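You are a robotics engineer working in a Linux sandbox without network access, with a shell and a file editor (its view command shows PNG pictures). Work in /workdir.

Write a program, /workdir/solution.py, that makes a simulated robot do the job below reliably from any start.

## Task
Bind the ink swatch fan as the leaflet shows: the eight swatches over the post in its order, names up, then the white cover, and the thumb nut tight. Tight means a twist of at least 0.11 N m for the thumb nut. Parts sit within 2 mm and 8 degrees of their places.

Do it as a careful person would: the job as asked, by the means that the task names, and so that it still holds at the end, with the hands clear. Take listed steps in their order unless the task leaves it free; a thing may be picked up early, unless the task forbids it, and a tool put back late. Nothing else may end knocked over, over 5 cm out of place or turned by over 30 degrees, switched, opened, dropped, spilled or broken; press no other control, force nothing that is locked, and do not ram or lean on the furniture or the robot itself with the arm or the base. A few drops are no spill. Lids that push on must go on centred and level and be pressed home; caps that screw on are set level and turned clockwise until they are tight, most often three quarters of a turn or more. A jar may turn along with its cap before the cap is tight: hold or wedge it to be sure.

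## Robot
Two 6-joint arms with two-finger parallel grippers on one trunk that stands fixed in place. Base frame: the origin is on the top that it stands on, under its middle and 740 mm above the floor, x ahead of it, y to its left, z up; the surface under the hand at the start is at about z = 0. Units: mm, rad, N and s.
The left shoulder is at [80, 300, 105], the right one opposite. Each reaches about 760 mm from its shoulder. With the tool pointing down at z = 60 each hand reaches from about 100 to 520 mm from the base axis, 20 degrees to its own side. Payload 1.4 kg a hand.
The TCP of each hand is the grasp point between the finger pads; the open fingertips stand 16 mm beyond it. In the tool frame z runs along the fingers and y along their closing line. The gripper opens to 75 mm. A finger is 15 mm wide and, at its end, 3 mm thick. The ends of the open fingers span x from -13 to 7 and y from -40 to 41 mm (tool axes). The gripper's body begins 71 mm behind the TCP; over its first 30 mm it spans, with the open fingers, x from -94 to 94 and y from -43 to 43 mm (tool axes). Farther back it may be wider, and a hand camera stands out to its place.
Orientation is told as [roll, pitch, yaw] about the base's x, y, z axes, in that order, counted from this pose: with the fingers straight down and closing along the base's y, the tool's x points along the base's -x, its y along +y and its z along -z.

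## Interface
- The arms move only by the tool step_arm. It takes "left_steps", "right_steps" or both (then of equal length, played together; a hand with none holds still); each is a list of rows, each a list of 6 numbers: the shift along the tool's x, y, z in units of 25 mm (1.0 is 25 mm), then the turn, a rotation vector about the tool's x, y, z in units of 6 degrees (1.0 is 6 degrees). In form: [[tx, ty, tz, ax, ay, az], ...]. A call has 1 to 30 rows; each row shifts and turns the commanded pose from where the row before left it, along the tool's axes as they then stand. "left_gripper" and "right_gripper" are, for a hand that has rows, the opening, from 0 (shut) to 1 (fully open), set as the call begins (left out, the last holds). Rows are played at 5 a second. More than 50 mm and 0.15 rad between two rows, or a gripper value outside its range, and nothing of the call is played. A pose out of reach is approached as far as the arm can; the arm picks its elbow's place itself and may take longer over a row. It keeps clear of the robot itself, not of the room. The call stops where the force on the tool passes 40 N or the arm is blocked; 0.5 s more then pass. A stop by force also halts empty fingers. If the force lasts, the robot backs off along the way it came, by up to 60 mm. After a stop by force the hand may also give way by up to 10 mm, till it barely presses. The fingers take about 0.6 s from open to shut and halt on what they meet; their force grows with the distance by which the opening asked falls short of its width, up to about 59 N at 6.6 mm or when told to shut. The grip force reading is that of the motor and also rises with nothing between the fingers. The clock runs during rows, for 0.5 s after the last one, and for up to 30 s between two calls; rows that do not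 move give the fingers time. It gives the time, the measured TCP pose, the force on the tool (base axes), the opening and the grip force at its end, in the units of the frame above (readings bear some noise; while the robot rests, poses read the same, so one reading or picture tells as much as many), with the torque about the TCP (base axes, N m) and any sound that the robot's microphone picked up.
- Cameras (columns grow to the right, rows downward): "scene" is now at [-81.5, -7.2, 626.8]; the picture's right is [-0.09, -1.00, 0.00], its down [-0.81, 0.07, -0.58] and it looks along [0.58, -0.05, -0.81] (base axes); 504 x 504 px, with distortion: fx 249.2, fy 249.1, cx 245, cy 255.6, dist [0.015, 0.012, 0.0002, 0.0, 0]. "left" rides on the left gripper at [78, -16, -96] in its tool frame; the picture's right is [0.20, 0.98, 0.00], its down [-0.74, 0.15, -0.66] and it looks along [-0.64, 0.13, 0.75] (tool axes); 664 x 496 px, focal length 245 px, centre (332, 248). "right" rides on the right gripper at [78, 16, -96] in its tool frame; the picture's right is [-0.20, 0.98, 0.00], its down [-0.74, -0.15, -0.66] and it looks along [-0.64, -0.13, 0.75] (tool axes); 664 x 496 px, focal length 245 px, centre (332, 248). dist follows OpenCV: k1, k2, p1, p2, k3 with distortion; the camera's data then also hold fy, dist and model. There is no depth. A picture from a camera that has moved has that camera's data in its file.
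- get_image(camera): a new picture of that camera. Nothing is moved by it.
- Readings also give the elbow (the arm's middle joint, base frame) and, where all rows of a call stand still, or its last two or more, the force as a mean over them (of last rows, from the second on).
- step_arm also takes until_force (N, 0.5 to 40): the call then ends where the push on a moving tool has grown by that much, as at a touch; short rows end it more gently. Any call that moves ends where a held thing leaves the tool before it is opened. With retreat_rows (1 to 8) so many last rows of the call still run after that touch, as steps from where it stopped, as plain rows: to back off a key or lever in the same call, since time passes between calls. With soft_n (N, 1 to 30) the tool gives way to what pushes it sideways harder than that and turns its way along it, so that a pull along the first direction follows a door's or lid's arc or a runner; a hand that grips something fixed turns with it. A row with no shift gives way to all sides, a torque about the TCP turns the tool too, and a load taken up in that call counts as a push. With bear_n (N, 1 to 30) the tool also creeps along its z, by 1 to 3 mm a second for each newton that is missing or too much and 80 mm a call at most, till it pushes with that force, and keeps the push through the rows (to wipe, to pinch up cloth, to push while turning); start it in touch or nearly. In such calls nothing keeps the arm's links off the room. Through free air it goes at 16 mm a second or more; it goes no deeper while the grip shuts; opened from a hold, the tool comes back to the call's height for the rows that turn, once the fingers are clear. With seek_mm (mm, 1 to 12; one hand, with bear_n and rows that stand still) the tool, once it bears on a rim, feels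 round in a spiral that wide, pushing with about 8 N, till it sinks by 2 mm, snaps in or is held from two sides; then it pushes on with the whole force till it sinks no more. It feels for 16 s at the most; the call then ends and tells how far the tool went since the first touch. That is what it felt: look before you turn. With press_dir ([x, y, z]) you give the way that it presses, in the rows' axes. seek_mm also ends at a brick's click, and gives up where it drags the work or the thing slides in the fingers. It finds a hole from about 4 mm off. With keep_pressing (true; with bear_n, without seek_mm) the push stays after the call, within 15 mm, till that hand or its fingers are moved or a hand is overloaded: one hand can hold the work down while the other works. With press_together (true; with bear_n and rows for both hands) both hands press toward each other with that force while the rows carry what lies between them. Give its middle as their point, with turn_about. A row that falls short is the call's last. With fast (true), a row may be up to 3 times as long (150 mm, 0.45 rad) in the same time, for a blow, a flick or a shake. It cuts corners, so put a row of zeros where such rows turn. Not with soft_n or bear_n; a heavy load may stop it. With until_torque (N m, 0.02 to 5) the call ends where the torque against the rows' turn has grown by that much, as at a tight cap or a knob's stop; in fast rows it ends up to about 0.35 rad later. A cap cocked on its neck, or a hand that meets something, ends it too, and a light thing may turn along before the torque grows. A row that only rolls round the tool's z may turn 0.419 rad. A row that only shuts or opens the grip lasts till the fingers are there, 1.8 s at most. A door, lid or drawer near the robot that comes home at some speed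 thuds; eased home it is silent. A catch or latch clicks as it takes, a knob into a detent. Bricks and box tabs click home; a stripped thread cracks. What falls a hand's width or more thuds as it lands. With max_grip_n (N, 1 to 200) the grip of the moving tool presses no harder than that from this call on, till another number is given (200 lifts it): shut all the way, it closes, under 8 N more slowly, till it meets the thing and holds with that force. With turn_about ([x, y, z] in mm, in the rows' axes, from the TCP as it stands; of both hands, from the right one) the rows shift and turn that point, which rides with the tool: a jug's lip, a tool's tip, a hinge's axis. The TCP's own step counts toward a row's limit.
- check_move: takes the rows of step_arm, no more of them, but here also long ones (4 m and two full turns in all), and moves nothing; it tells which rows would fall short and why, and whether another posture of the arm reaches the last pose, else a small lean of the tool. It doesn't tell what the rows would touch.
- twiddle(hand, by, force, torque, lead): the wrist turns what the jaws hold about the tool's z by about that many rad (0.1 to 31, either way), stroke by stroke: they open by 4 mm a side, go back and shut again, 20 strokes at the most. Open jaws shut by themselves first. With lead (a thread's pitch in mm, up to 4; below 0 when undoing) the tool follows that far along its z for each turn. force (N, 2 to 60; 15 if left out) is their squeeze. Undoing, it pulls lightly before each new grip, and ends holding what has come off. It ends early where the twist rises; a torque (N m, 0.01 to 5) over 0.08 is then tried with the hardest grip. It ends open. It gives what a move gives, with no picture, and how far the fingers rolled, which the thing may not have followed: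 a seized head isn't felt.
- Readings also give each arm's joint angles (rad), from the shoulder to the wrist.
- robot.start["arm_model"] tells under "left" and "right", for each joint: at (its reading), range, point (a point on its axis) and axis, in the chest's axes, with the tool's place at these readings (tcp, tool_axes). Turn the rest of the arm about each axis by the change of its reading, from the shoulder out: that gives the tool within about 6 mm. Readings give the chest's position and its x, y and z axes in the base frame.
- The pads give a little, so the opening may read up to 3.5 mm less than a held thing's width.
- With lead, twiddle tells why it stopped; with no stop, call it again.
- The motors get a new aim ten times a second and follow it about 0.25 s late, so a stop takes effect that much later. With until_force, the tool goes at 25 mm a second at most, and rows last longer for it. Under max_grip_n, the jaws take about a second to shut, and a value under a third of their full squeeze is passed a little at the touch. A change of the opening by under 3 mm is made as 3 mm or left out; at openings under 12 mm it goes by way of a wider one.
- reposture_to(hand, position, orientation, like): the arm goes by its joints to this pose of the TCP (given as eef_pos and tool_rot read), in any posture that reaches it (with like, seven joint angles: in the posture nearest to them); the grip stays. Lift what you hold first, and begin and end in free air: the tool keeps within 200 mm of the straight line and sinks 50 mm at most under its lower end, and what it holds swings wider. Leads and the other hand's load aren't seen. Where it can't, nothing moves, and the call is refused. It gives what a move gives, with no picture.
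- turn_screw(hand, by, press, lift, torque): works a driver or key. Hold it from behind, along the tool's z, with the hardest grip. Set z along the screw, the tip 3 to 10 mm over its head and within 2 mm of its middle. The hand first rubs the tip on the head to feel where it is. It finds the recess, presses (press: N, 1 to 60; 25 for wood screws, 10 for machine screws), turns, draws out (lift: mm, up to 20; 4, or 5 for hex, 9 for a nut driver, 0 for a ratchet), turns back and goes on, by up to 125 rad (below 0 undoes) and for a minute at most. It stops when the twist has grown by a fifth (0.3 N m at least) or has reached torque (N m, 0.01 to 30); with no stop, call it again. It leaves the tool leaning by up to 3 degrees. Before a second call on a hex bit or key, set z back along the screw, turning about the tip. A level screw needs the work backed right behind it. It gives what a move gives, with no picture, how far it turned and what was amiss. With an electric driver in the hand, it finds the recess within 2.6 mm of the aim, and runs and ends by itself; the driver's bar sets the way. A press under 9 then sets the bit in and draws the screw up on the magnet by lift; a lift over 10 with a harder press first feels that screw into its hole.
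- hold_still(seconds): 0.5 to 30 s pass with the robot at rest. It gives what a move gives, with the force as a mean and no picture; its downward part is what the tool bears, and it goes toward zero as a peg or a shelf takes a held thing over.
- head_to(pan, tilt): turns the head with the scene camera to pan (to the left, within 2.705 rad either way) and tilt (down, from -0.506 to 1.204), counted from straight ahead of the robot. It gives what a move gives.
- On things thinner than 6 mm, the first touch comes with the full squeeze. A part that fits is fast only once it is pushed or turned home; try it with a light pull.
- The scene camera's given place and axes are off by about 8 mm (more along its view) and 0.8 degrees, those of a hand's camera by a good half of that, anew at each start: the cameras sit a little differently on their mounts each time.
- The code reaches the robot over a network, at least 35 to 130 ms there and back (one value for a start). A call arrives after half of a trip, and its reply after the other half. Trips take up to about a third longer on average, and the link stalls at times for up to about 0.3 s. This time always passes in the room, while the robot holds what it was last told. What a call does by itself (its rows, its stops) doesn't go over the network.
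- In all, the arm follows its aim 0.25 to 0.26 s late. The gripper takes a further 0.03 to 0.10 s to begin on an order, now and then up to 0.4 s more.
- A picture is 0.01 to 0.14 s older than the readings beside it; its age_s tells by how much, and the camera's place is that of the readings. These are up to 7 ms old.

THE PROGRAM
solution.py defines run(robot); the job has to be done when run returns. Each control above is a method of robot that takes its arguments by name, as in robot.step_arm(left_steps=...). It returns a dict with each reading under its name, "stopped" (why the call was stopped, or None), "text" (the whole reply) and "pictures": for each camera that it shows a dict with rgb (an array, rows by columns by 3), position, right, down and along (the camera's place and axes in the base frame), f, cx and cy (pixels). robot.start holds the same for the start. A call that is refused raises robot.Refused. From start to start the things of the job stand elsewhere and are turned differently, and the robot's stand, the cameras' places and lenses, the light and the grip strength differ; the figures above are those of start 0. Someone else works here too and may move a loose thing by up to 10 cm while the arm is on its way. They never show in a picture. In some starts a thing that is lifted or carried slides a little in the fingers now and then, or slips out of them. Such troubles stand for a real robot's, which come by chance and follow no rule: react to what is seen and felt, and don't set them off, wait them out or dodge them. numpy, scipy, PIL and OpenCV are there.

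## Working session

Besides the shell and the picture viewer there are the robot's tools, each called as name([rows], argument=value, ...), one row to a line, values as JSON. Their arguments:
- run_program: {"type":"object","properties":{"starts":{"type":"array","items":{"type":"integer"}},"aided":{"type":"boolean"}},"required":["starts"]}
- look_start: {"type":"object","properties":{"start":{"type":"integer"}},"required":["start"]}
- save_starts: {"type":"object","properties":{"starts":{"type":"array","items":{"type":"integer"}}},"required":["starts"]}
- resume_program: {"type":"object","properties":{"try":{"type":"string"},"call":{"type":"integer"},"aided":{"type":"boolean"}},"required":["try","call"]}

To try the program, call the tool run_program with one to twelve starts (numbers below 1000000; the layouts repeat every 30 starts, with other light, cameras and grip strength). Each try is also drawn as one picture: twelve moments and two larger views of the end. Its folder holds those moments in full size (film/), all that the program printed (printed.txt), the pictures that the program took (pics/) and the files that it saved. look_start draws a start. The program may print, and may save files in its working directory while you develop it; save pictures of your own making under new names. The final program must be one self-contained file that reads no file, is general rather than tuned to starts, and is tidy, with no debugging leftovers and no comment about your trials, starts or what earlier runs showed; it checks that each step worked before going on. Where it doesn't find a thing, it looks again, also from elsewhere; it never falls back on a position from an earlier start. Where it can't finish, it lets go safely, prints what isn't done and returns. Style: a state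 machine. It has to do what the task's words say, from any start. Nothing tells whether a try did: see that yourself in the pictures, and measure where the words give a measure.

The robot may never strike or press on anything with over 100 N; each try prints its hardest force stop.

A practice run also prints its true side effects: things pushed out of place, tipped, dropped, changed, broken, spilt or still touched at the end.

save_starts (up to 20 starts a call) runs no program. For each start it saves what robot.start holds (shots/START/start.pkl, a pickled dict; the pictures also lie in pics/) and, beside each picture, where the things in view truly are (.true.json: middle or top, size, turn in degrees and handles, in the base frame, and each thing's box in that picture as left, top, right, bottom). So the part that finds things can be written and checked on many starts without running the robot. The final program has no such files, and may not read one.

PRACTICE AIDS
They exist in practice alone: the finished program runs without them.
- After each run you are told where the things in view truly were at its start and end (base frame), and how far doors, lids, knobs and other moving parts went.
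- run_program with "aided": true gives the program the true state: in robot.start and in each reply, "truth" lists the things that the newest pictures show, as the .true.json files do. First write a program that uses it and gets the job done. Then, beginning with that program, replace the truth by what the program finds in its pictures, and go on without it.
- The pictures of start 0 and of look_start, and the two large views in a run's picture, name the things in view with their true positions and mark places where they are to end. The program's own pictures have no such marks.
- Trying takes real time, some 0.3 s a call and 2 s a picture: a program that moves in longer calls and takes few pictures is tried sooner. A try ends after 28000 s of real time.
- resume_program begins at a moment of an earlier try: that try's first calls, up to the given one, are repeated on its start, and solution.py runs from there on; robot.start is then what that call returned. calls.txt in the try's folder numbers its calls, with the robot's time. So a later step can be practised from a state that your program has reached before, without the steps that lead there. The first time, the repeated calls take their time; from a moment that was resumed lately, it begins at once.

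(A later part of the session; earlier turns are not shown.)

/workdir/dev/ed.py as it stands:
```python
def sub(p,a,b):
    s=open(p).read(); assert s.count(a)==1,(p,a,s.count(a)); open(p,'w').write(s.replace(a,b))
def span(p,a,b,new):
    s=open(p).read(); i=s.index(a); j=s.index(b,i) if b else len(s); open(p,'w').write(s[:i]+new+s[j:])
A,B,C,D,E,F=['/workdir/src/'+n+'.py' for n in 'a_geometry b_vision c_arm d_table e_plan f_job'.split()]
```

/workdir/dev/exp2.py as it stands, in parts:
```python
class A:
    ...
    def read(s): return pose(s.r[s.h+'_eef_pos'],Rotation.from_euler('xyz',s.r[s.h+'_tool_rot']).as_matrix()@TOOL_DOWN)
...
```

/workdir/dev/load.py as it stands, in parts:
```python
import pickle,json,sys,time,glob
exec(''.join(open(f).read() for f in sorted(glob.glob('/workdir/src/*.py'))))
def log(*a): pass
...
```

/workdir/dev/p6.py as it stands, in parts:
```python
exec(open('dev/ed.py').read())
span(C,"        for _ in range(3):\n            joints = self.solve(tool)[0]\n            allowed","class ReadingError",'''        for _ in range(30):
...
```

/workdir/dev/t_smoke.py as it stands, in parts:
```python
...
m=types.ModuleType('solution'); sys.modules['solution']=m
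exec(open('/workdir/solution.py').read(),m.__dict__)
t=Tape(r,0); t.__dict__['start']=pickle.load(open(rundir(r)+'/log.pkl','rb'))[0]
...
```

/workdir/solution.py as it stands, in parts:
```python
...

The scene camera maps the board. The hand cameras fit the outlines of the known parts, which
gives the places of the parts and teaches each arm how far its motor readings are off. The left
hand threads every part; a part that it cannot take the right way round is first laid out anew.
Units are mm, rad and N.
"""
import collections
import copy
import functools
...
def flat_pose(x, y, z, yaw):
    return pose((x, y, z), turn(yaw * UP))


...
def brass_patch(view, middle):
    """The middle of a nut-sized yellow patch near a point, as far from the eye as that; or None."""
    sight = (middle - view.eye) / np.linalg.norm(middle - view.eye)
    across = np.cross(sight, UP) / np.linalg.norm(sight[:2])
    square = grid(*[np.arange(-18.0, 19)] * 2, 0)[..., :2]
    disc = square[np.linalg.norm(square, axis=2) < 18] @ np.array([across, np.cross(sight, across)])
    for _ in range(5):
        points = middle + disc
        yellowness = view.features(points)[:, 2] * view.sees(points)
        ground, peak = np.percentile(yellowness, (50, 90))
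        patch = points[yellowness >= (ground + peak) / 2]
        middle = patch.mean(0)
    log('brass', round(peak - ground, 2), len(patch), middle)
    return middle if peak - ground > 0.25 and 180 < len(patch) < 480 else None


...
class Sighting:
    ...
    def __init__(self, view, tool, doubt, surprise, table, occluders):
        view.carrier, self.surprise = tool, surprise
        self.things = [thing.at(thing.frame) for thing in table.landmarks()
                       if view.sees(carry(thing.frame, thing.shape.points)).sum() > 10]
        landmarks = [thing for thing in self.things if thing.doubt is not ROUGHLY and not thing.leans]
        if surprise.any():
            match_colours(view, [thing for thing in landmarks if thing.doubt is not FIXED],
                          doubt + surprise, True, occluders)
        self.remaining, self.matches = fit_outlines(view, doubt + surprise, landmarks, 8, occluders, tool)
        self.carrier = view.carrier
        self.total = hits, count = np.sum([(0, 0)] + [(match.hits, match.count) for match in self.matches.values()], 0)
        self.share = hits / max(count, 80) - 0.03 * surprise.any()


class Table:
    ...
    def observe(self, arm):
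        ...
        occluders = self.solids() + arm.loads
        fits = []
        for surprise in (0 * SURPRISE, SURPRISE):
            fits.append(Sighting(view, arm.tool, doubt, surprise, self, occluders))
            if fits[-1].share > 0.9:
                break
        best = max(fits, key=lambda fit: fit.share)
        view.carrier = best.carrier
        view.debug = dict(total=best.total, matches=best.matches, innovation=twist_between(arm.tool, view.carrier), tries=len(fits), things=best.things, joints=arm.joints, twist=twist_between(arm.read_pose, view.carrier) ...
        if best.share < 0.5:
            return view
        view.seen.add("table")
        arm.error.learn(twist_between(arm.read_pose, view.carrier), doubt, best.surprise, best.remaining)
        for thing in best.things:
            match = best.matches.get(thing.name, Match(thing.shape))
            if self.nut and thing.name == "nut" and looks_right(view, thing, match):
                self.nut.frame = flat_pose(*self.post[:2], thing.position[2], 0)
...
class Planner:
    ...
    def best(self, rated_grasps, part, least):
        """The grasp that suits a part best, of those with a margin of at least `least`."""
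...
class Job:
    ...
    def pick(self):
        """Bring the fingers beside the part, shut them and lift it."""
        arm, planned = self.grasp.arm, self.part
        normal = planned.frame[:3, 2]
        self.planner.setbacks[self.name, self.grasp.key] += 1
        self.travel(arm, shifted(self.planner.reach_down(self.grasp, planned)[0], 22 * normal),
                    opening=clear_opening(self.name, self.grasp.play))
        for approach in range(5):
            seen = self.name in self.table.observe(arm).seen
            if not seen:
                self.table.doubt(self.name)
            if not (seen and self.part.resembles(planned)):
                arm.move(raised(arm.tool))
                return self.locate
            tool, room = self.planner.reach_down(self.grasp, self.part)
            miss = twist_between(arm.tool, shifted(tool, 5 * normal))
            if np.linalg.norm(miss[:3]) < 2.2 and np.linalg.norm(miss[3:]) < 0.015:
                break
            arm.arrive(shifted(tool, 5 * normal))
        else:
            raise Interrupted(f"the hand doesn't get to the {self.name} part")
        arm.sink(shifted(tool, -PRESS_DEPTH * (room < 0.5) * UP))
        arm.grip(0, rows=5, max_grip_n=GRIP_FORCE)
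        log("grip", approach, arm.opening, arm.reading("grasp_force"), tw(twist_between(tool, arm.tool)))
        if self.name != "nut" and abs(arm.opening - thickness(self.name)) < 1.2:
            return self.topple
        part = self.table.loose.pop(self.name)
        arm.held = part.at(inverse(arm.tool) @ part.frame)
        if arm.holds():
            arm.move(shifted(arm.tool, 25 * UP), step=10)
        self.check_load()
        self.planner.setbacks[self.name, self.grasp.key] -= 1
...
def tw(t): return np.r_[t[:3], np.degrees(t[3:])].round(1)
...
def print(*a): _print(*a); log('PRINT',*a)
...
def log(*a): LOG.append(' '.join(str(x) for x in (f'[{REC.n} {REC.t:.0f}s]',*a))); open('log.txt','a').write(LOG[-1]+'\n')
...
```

```bash
cd /workdir; cat src/e_plan.py
```

```text
# ---------------------------------------------------------------- planning

TRAVEL_HEIGHT = 63.0        # of the fingertips and the load, over the post
PRESS_DEPTH = 3.0           # how far a command goes into a surface to keep a light push on it
THREADING_HOLD = 40.0       # where along a plate it is held for threading: beside its hole
TURNING_HOLD = 49.0         # and for turning it over: at an end
SLOPES_OVER = np.radians(np.linspace(75, 3, 25))    # those of a plate that is laid over, once past upright
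SWING = np.radians(36)      # of the tool to either side, to turn the nut over
PLAY, TIGHT_PLAY = 14.0, 7.0    # by how much the fingers open beyond a part
CRAMPED = 0.05              # what counts as the margin of a grasp with little room beside the fingers
DRAGGING_OPENING, DRAG = 12.0, 35.0
OPEN_BOARD = np.array([-80.0, 0.0])     # the free place before the jig, counted from it
BESIDE_JIG, BEYOND_BOARD = tuple(range(-140, 141, 20)), (-380, -360, -340, 340, 360, 380)
PITCHES = np.radians([0, -8, -15, -22, -29])
NUT_PITCHES = np.radians([0, -4, -8, -12])
CARRYING_PITCHES = np.radians([0, -15, -29, 15, 29])
ALL_ROUND = np.radians(np.arange(0, 360, 15))
FINGER_ENDS = np.array([(x, y, 16.0) for x in (-4.2, 7) for y in (-20, 20)])


def clear_opening(name, play=PLAY):
    return grip_width(name) + play


@functools.lru_cache(maxsize=None)
def gripper_points(width, opening):
    """Points on the gripper's underside, from shut on a width to an opening."""
    fingers = [(x, side * y, z) for z in np.arange(16, -63, -6.0) for side in (1, -1)
               for x in np.linspace(-4.2 - 0.9 * (16 - z), 7 + 0.1 * (16 - z), 2 + int((16 - z) / 8))
               for y in np.linspace(width / 2 + 1, opening / 2 + 3 + 0.25 * (16 - z), 3)]
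    body = grid(np.linspace(-98, 98, 17), np.linspace(-66, 66, 12), -60).reshape(-1, 3)
    return np.vstack([fingers, body])


def finger_ends(tool, name):
    return carry(tool, FINGER_ENDS * (1, grip_width(name) / PLATE_WIDTH, 1))


def raised(tool, held=None):
    """The pose lifted to the height at which the hand travels."""
    points = carry(tool, FINGER_ENDS if held is None else np.vstack([FINGER_ENDS, held.corners()]))
    return shifted(tool, max(TRAVEL_HEIGHT - points[:, 2].min(), 0) * UP)


def setting_down(held, place):
    """The tool's pose that holds a part just over its place on the board, with the fingers' ends level."""
    tool = place @ inverse(pinched(held))
    lowest = min(carry(tool, FINGER_ENDS)[:, 2].min() - 1, carry(tool, held.corners())[:, 2].min())
    return shifted(tool, max(BOARD_TOP - lowest, 0) * UP)


def turning_over(held, place):
    return (swinging_back if held.name == "nut" else laying_over)(held, place)


def swinging_back(held, place):
    """The tool's poses that stand a held nut on its rim at a place, and then swing back about its middle."""
    middle = pose(carry(pinched(held), held.shape.middle))
    standing = shifted(place, (NUT_RADIUS + 1 - NUT_HEIGHT) * UP)
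    return [standing @ pose(rotation=turn((0, pitch, 0)) @ TOOL_DOWN) @ inverse(middle)
            for pitch in np.linspace(SWING, -0.7 * SWING, 13)]


def laying_over(held, place):
    """The tool's poses that stand a held plate on its free end and lay it over, other face up, at a place.

    On the way down the tool turns against the plate, which pivots between the pads.
    """
    underside = -thickness(held.name) * UP
    tool = pose(underside, turn((np.pi, 0, 0))) @ inverse(pinched(held))
    pads = carry(tool, TIP) * (1, 0, 0) + underside / 2
    side = np.sign(pads[0])
    foot, axis = underside - (side * PLATE_LENGTH / 2, 0, 0), np.array([0, -side, 0])
    tools = [shifted(place, -2 * PRESS_DEPTH * np.sin(slope) * UP) @ turned_about(foot, slope * axis)
             @ turned_about(pads, 1.7 * (SLOPES_OVER[0] - slope) * axis) @ tool for slope in SLOPES_OVER]
    floor = carry(place, underside)[2]
    return [shifted(tool, max(floor - carry(tool, FINGER_ENDS)[:, 2].min(), 0) * UP) for tool in tools]


class Grasp:
    """A way for an arm to hold a part; yaw, pitch and the place along it are in the part's frame.

    A level grasp shuts the fingers on a level line, though the plate's sides lie at different heights.
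    """

    def __init__(self, arm, yaw, pitch, along, play=PLAY, level=False):
        self.arm, self.pitch, self.along, self.play, self.level = arm, pitch, along, play, level
        self.key = (arm.side, yaw, pitch, along, play, level)
        self.spin = turn(yaw * UP) @ turn((0, pitch, 0)) @ TOOL_DOWN

    def seen_as(self, part):
        """The frame in which the grasp is made: the part's, or that levelled to its lower side."""
        roll = roll_of(part.frame) * self.level
        return part.frame @ pose(rotation=turn((-roll, 0, 0))) @ pose(-abs(np.sin(roll)) * PLATE_WIDTH / 2 * UP)

    def tool(self, part):
        """The tool's pose on a part, with the fingers' ends a little past its middle."""
        aim = part.shape.middle + (self.along, 0, 0)
        return self.seen_as(part) @ pose(aim - self.spin @ (TIP - 3.2 * UP), self.spin)


class Planner:
    """Chooses how to take a part and, if need be, where to lay it out for a better hold."""

    def __init__(self, table, arms):
        self.table, self.arms = table, arms
        self.setbacks = collections.Counter()       # by part and grasp

    def reach_down(self, grasp, part):
        """The tool's pose for a grasp, as deep as what lies under the part lets the fingers go.

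        Also gives the room that is left under the fingers' ends; below 0 if they stand short.
        """
        tool = grasp.tool(part)
        ends = finger_ends(tool, part.name)
        room = (ends[:, 2] - self.table.heights(ends, part.name)).min()
        return shifted(tool, max(-room, 0) * UP), room

    def clear(self, tool, name, opening=None):
        """Whether the hand touches nothing at a pose, but for the named part."""
        opening = opening or clear_opening(name)
        points = carry(tool, gripper_points(min(grip_width(name), opening), opening))
        return (points[:, 2] > self.table.heights(points, name) - 1.5).all()

    def lookout(self, point, variant):
        """An arm and a pose from which its camera sees a point; each variant gives another view."""
        jig, options = self.table.jig, []
        limits = np.array([BOARD_LENGTH / 2 + 30, BOARD_WIDTH / 2, 0])
        on_board = np.clip(carry(inverse(jig), point), -limits, limits)
        for share, arm, back, pitch in itertools.product((1, 0.8, 0.6), self.arms, (0, 50, 100), PITCHES):
            point = np.r_[carry(jig, share * on_board)[:2], (105, 80, 130)[variant]]
            tool = shifted(arm.pointing(point, pitch, (0, 0.9, -0.9)[variant]), back * arm.pointing(point)[:3, 0])
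            margin = arm.solve(tool)[1]
            score = min(margin, 0.2) + 0.2 * pitch - 0.001 * back + 1e-5 * arm.outside * point[1]
            options.append(((margin > 0.02 and self.clear(tool, "red"), share, score), arm, tool))
        return max(options, key=lambda option: option[0])[1:]

    def around_post(self, arm, pitch, roll, height):
        """The tool's pose with the fingertips at a height on the post's axis, turned about that by a roll."""
        tips = np.r_[self.table.post[:2], height]
        return pose(tips, turn(roll * UP) @ arm.pointing(tips, pitch)[:3, :3]) @ pose(-TIP)

    def roll_range(self, grasp):
        """The least and the greatest roll that a hand can take with the nut on the post."""
        def furthest(rolls):
            free = [grasp.arm.solve(self.around_post(grasp.arm, grasp.pitch, roll, POST_TOP))[1] > 0.08
                    for roll in rolls]
            return rolls[max(np.argmin(free + [False]) - 1, 0)]

        return [furthest(side * np.arange(0.6, 1.85, 0.1)) for side in (-1, 1)]

    def freedom(self, grasp, part):
        """The arm's margin to its limits at and over a grasp; below 0 if the hand would collide."""
        margin = grasp.arm.solve(grasp.tool(part))[1]
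        if margin < 0:
            return margin
        tool, stack = self.reach_down(grasp, part)[0], self.table.top
        ends, opening = finger_ends(tool, part.name), clear_opening(part.name, grasp.play)
        too_shallow = carry(inverse(grasp.seen_as(part)), ends)[:, 2].min() > part.shape.middle[2]
        takes_stack = (stack.covers(ends, 3) & (ends[:, 2] < stack.position[2] + 2)).any()
        if too_shallow or takes_stack or not self.clear(tool, part.name, opening):
            return -1.0
        if not self.clear(tool, part.name, opening + 8):
            margin = min(margin, CRAMPED)
        return min(margin, grasp.arm.solve(raised(tool))[1])

    def seat(self, name):
        """A part at its place in the jig."""
        base = self.table.jig @ pose((HOLE_AT * (name == "nut"), 0, 0))
        top = self.table.top.position[2] + SHAPES[name].size[2]
        return Thing(name, flat_pose(*base[:2, 3], top, yaw_of(base)), lying(0.6, 0.6), 1.0)

    def threading_grasps(self, name):
        """Holds that keep the hole in the camera's view, with their margins at the post."""
        seat = self.seat(name)
        if name == "nut":
            for pitch in NUT_PITCHES:
                margins = {arm: min(arm.solve(self.around_post(arm, pitch, roll, height))[1]
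                                    for roll in (-0.8, 0, 0.8) for height in (PIN_TOP, TRAVEL_HEIGHT + 5))
                           for arm in self.arms}
                if max(margins.values()) > 0.1:
                    break
            return [(margins[arm], Grasp(arm, yaw, pitch, 0)) for arm in self.arms for yaw in ALL_ROUND]
        grasps = [Grasp(arm, np.pi, pitch, THREADING_HOLD) for arm in self.arms for pitch in PITCHES]
        rated = [(min(grasp.arm.solve(tool)[1] for tool in (grasp.tool(seat), raised(grasp.tool(seat)))),
                  grasp) for grasp in grasps]
        return [(margin, grasp) for margin, grasp in rated if margin > 0]

    def turning_grasps(self, part):
        """Holds by which a part can be turned over, with their margins: a plate's are at an end, aimed at the other."""
        if part.name == "nut":
            return [(0.15, Grasp(arm, yaw, -SWING, 0)) for arm in self.arms for yaw in ALL_ROUND]
        grasps = [Grasp(arm, yaw, PITCHES[-1], -np.cos(yaw) * TURNING_HOLD) for arm in self.arms for yaw in (0, np.pi)]
        return [(0.15, grasp) for grasp in grasps
                if self.turning_place(grasp.arm, part.at(inverse(grasp.tool(part)) @ part.frame)) is not None]

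    def best(self, rated_grasps, part, least):
        """The grasp that suits a part best, of those with a margin of at least `least`."""
        best_score, best_grasp = -np.inf, None
        for margin, grasp in rated_grasps:
            if margin >= least:
                margin = min(margin, self.freedom(grasp, part))
            score = (min(margin, 0.25) - 0.25 * abs(grasp.pitch) - 0.001 * abs(grasp.along)
                     + 0.02 * grasp.play - 0.02 * grasp.level - 0.05 * self.setbacks[part.name, grasp.key])
            if margin >= least and score > best_score:
                best_score, best_grasp = score, grasp
        return best_grasp

    def free_places(self, name, stations=BESIDE_JIG):
        """Poses at which a part can lie flat, at these distances along the board; those nearest the jig first."""
        jig, (length, width, height) = self.table.jig, SHAPES[name].size
        outline = grid(np.linspace(-length / 2 - 3, length / 2 + 3, 11),
                       np.linspace(-width / 2 - 6, width / 2 + 6, 5), 0).reshape(-1, 3)
        inner = (np.abs(outline[:, :2]) < (0.45 * length, 0.45 * width)).all(1)
        centres = carry(jig, grid(stations, np.arange(-110, 111, 10.0), 0)).reshape(-1, 3)
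        places = []
        for yaw in yaw_of(jig) + ALL_ROUND:
            points = centres[:, None] + outline @ turn(yaw * UP).T
            heights = self.table.heights(points.reshape(-1, 3), name).reshape(len(centres), -1)
            floors = heights[:, inner].min(1)
            free = heights.max(1) <= np.minimum(floors, BOARD_TOP)
            places += [flat_pose(*centre[:2], floor + height, yaw) for centre, floor in zip(centres[free], floors[free])]
        return sorted(places, key=lambda place: np.linalg.norm(place[:2, 3] - jig[:2, 3] - OPEN_BOARD))

    def place_for(self, arm):
        """A free place where an arm can lay down its load as it holds it, or None."""
        for place in self.free_places(arm.held.name):
            tool = setting_down(arm.held, place)
            if arm.solve(tool)[1] > 0.1 and self.clear(tool, arm.held.name):
                return place
        return None

    def turning_place(self, arm, held):
        """A free place where an arm can turn over a part that it holds, or None."""
        arc = np.array(turning_over(held, np.eye(4))[::2])
        spare = (3 if held.name == "nut" else 6) * UP
        for place in self.free_places(held.name, BESIDE_JIG + BEYOND_BOARD):
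            tools = place @ arc
            if (all(arm.solve(tool)[1] > 0.12 for tool in (*tools[::4], raised(tools[0], held)))
                    and all(self.clear(shifted(tool, -spare), held.name) for tool in tools[:-2])
                    and self.clear(tools[-1], held.name, clear_opening(held.name) + 8)):
                return place
        return None

    def plan(self, part, in_the_way=False):
        """A grasp, and where to lay the part out unless that grasp serves to thread or turn it; or None."""
        serving = self.turning_grasps(part) if part.face_down else self.threading_grasps(part.name)
        yaws = ALL_ROUND if part.name == "nut" and not part.leans else (0, np.pi)
        holds = [0] if part.name == "nut" else (0, -20, 20, -35, 35, -49, 49)
        levels = (False, True) if abs(roll_of(part.frame)) > np.radians(4) else (False,)
        carrying = [Grasp(*choice) for choice in itertools.product(
            self.arms, yaws, CARRYING_PITCHES, holds, (PLAY, TIGHT_PLAY), levels)]
        carrying = [(self.freedom(grasp, part), grasp) for grasp in carrying]
        direct = not in_the_way and (part.face_down or not part.leans)
        for least in (0.15, 0.08, 0.03):
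            grasp = direct and self.best(serving, part, least)
            if grasp:
                return grasp, None
            if any(max([0] + [margin for margin, _ in rated]) < least for rated in (serving, carrying)):
                continue
            for place in self.free_places(part.name):
                laid = part.at(place)
                grasp = self.best(serving, laid, least) and self.best(carrying, laid, least)
                if grasp:
                    return grasp, place
        return None

    def make_room(self, part):
        """The name of a neighbour that keeps a part from being taken, and a plan to move it; or None."""
        loose = self.table.loose
        outline = carry(part.frame, part.shape.points)
        for other in [thing for thing in loose.values() if thing is not part and thing.covers(outline, 25).any()]:
            del loose[other.name]
            helps = self.plan(part)
            loose[other.name] = other
            plan = helps and self.plan(other, in_the_way=True)
            if plan:
                return other.name, plan
        return None

    def drag(self, part):
        """A way to drag a part by its top out of a place where it can't be taken: (arm, from, to), or None."""
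        outline = carry(part.frame, part.shape.points[part.shape.rim] * (0.9, 0.8, 1) - part.shape.size[2] * UP)
        before = np.maximum(self.table.heights(outline, part.name), outline[:, 2])
        options = []
        for index, heading in enumerate(ALL_ROUND[::2]):
            shift = DRAG * turn((yaw_of(part.frame) + heading) * UP)[:, 0]
            shares = np.linspace(0, 1, 8)
            if any((self.table.heights(outline + share * shift, part.name) > before + 1).any() for share in shares):
                continue
            inwards = -np.linalg.norm((part.position + shift - self.table.jig[:3, 3])[:2] - OPEN_BOARD) / 500
            for arm, pitch, roll in itertools.product(self.arms, PITCHES[::2], (0, 0.9, -0.9)):
                start = arm.pointing(part.position, pitch, roll) @ pose(-TIP)
                start = shifted(start, (part.position[2] - carry(start, FINGER_ENDS)[:, 2].min()) * UP)
                end = shifted(start, shift)
                margin = min(arm.solve(tool)[1] for tool in (raised(start), start, end))
                if margin > 0.05 and all(self.clear(shifted(start, share * shift), part.name, DRAGGING_OPENING)
                                         for share in shares):
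                    score = min(margin, 0.2) + 0.2 * pitch + inwards - 0.1 * self.setbacks[part.name, index]
                    options.append((score, index, arm, start, end))
        if not options:
            return None
        _, index, *choice = max(options, key=lambda option: option[0])
        self.setbacks[part.name, index] += 1
        return choice
```

```bash
cd /workdir; python3 - <<'E'
exec(open('dev/ed.py').read())
sub(A,'''The scene camera maps the board. The hand cameras fit the outlines of the known parts, which
gives the places of the parts and teaches each arm how far its motor readings are off. The left
hand threads every part; a part that it cannot take the right way round is first laid out anew.
Units are mm, rad and N.
''','''The scene camera maps the board. The hand cameras fit the outlines of the known parts, which
gives the places of the parts and teaches each arm how far its motor readings are off. A part
is held beside its hole and let down over the post; one that can't be taken that way is first
laid out anew, and one that lies face down is turned over. The nut is turned in strokes until
the wrist feels it tight. `Job`, at the end of the file, is the state machine.
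Units are mm, rad and N.
''')
sub(D,'''        self.total = hits, count = np.sum([(0, 0)] + [(match.hits, match.count) for match in self.matches.values()], 0)
''','''        hits, count = np.sum([(0, 0)] + [(match.hits, match.count) for match in self.matches.values()], 0)
''')
sub(D,'total=best.total,','total=np.sum([(0, 0)] + [(m.hits, m.count) for m in best.matches.values()], 0),')
sub(F,'for approach in range(5):','for _ in range(5):')
sub(F,'log("grip", approach, ','log("grip", ')
E
cat > dev/final.py <<'E'
import glob,re,ast,collections,sys
text=''.join(open(f).read() for f in sorted(glob.glob('/workdir/src/*.py')))
lines=[l for l in text.split('\n') if not re.match(r'\s*(log\(|view\.debug|view\.load_match)',l)]
text='\n'.join(lines)
assert 'debug' not in text and 'log(' not in text.replace('np.log(','') and 'tw(' not in text
for i,l in enumerate(lines,1):
    if len(l)>120 or l!=l.rstrip(): print('long/trailing',i,len(l),l.strip()[:60])
tree=ast.parse(text)
loads=collections.Counter(n.id for n in ast.walk(tree) if isinstance(n,ast.Name) and isinstance(n.ctx,ast.Load))
attrs=collections.Counter(n.attr for n in ast.walk(tree) if isinstance(n,ast.Attribute) and isinstance(n.ctx,ast.Load))
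for n in tree.body:
    names=[]
    if isinstance(n,(ast.FunctionDef,ast.ClassDef)): names=[n.name]
    elif isinstance(n,ast.Assign): names=[m.id for t in n.targets for m in ast.walk(t) if isinstance(m,ast.Name) and isinstance(m.ctx,ast.Store)]
    elif isinstance(n,(ast.Import,ast.ImportFrom)): names=[a.asname or a.name for a in n.names]
    for x in names:
        if not loads[x] and x!='run': print('unused global',x)
    if isinstance(n,ast.ClassDef):
        for m in n.body:
            if isinstance(m,ast.FunctionDef) and not attrs[m.name] and m.name!='__init__': print('unused method',n.name,m.name)
for n in ast.walk(tree):
    if isinstance(n,ast.Attribute) and isinstance(n.ctx,ast.Store) and not attrs[n.attr]: print('unused attr',n.attr)
    if isinstance(n,ast.FunctionDef):
        st={m.id for m in ast.walk(n) if isinstance(m,ast.Name) and isinstance(m.ctx,ast.Store)}|{a.arg for a in n.args.args}
        ld={m.id for m in ast.walk(n) if isinstance(m,ast.Name) and isinstance(m.ctx,ast.Load)}
        for x in st-ld-{'_','self'}: print('unused local',n.name,x)
import builtins
defined={m.id for m in ast.walk(tree) if isinstance(m,ast.Name) and isinstance(m.ctx,ast.Store)}|{m.name for m in ast.walk(tree) if isinstance(m,(ast.FunctionDef,ast.ClassDef,ast.ExceptHandler))}|{m.arg for m in ast.walk(tree) if isinstance(m,ast.arg)}|{a.asname or a.name for m in ast.walk(tree) if isinstance(m,(ast.Import,ast.ImportFrom)) for a in m.names}|set(dir(builtins))
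print('undefined',set(loads)-defined)
open('/workdir/solution.py','w').write(text); print(len(lines),'lines')
E
python3 dev/final.py; python3 -m py_compile solution.py; grep -n "#" solution.py | cut -c1-150 | wc -l
```

```text
long/trailing 1618 121 places += [flat_pose(*centre[:2], floor + height, yaw) for c
undefined set()
2156 lines
78
```

```bash
cd /workdir; wc -l src/*; python3 - <<'E'
exec(open('dev/ed.py').read())
sub(E,'''            places += [flat_pose(*centre[:2], floor + height, yaw) for centre, floor in zip(centres[free], floors[free])]
''','''            places += [flat_pose(x, y, floor + height, yaw) for (x, y, _), floor in zip(centres[free], floors[free])]
''')
E
python3 dev/final.py; grep -n "#" solution.py | cut -c1-170; cp -r src dev/src_041
```

```text
   293 src/a_geometry.py
   420 src/b_vision.py
   302 src/c_arm.py
   388 src/d_table.py
   307 src/e_plan.py
   470 src/f_job.py
  2180 total
undefined set()
2156 lines
20:# The leaflet's order, from the back cover up.
23:# A plate's frame has its origin in the middle of its top face and its x towards the hole.
27:REST_TOP = 19.2          # of the jig's corner blocks, and of the bars on which the plates wait
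28:BACK_TOP = 19.5          # of the back cover in its jig
31:                 for x in xs for y in (38.0, 98.0)])        # their middles, counted from the jig
37:# Colours against the board's: log brightness, log red/green, log green/blue.
46:FACES = {**dict.fromkeys(ORDER, "name"), "cover": "title"}      # the print that belongs on top
48:# The gripper in the tool frame.
50:TIP = np.array([0.0, 0.0, 16.0])        # between the fingers' ends
52:                       (-13.5, 37.5, 6)])   # an open finger's outline, as its camera sees it
53:LEFT_CAMERA_AT = np.array([78.4, -16.3, -96.6])     # the right one is its mirror image
59:# ---------------------------------------------------------------- poses
141:# ---------------------------------------------------------------- shapes
217:        self.hole_clue = hole_clue      # how clearly the hole has been seen at the +x end
288:CLOSELY = spread(0.8, 0.8, 0.2, 0.1, 0.1, 0.6)      # a part seen to lie level
289:ASKEW = floating(2, 2)                              # one seen to lie otherwise
290:ABOUT = spread(2, 2, 1, 0.5, 0.5, 1.5)              # one that the scene camera has seen on its bars
291:ROUGHLY = spread(6, 6, 6, 2, 2, 4)                  # a part that no hand camera has seen where it lies
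292:LEANING = floating(2, 20)       # an upright stand-in for a leaning nut, with its x along the lean
295:# ---------------------------------------------------------------- pictures
297:PALM_ROW = 330      # below this row a hand camera sees its own gripper
339:        self.seen = set()       # what has been recognised in it
416:# ---------------------------------------------------------------- fitting outlines
425:        # The ends count on their own, as only they or the hole fix an outline lengthwise.
669:    faintness = 4.0 if plate.name == "grey" else 1.0    # the board hardly shows through that one's hole
683:# ---------------------------------------------------------------- searching a plane
714:# ---------------------------------------------------------------- the arms
716:JOINTS = [0, 1, 3, 4, 5, 6]     # the places of the six real joints in the robot's lists
717:JOINT_FRICTION = np.array([6, 12, 12, 9, 7, 10]) * 1e-3   # how far a joint trails its command
718:MAX_LAG = 0.025                                           # how far it sags besides
719:HAND_POINTS = np.array([(0, 0, 0), (78, 0, -96), (-78, 0, -96)])    # the TCP, the camera, the gripper's back
720:FOOT_ROOM = np.array([145, 88])     # how far the first two keep from the arms' feet
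721:RISKY = 0.04    # what counts as the margin of a pose that the robot may refuse for being close to itself
860:        self.lag = np.zeros(6)      # of the joints behind their command, friction aside
867:        self.held = None            # a Thing in the tool frame
868:        self.shortfalls = []        # postures that the arm didn't get to
869:        self.adrift = False         # whether the last of them has left the commanded pose in doubt
989:        # What the joints can't account for is a drift of the commanded pose as it is counted here.
1017:# ---------------------------------------------------------------- what is on the table
1020:SURPRISE = floating(6, 1.5)                 # how far off a pose may be if its picture doesn't fit
1023:IN_HAND = spread(1.5, 0.3, 1.2, 0.5, 2, 0.5)    # a part between the pads, in the tool's axes
1025:TILTED = spread(4, 4, 4, 10, 5, 4)              # a plate that rests on something, in its own axes
1090:        self.nut = None         # once it is on the post
1091:        self.scores = {}        # of the finds that await a closer look
1092:        self.rejected = []      # finds that a closer look didn't bear out
1093:        self.last_places = {}   # where each part was last seen or let go of
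1236:        # A plate that is perched on the post or a pin leaves the outline of the one under it in view.
1299:            # Seen aslant, the nut's rims lie close together: try it a little nearer and farther, too.
1318:        # With nothing to lean on, it stands on its rim and has to be turned.
1360:                # A plate's end has an upper and a lower edge; the hole tells which one was matched.
1397:# ---------------------------------------------------------------- planning
1399:TRAVEL_HEIGHT = 63.0        # of the fingertips and the load, over the post
1400:PRESS_DEPTH = 3.0           # how far a command goes into a surface to keep a light push on it
1401:THREADING_HOLD = 40.0       # where along a plate it is held for threading: beside its hole
1402:TURNING_HOLD = 49.0         # and for turning it over: at an end
1403:SLOPES_OVER = np.radians(np.linspace(75, 3, 25))    # those of a plate that is laid over, once past upright
1404:SWING = np.radians(36)      # of the tool to either side, to turn the nut over
1405:PLAY, TIGHT_PLAY = 14.0, 7.0    # by how much the fingers open beyond a part
1406:CRAMPED = 0.05              # what counts as the margin of a grasp with little room beside the fingers
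1408:OPEN_BOARD = np.array([-80.0, 0.0])     # the free place before the jig, counted from it
1503:        self.setbacks = collections.Counter()       # by part and grasp
1704:# ---------------------------------------------------------------- the job
1707:PIVOTING_FORCE = 10.0   # lets a plate turn between the pads
1708:TURNING_FORCE = 35.0    # the pads slip on the nut at well over the twist asked for
1709:SNUG, TIGHT = 0.09, 0.16    # N m beyond the wrist's friction; the task asks for 0.11
1713:LOOKOUTS = ((-30, -190), (40, -150), (30, 220), (-40, 160))     # from the jig
1723:        self.arm = self.arms[0]     # the one at work
1725:        self.in_the_way = None      # a part that is being moved to make room for the next one
1728:        self.strokes = []           # the wrist's twist as read along each stroke on the nut
1755:    # ------------------------------------------------------------ moves and looks
1807:    # ------------------------------------------------------------ finding things
1849:    # ------------------------------------------------------------ carrying
1972:            # It waits between the opened fingers while they swing back to take it for the rest of the turn.
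1998:            # What is already around the post stays there, as lifting it would take the stack along.
2008:    # ------------------------------------------------------------ binding
2034:                # The part rests on the post, so its seen height tells how deep the camera misjudges it.
2080:        # The twist ripples as the pads slip over the nut's ridges, so a snug nut is felt in shorter sections.
2119:    # ------------------------------------------------------------ ending
```

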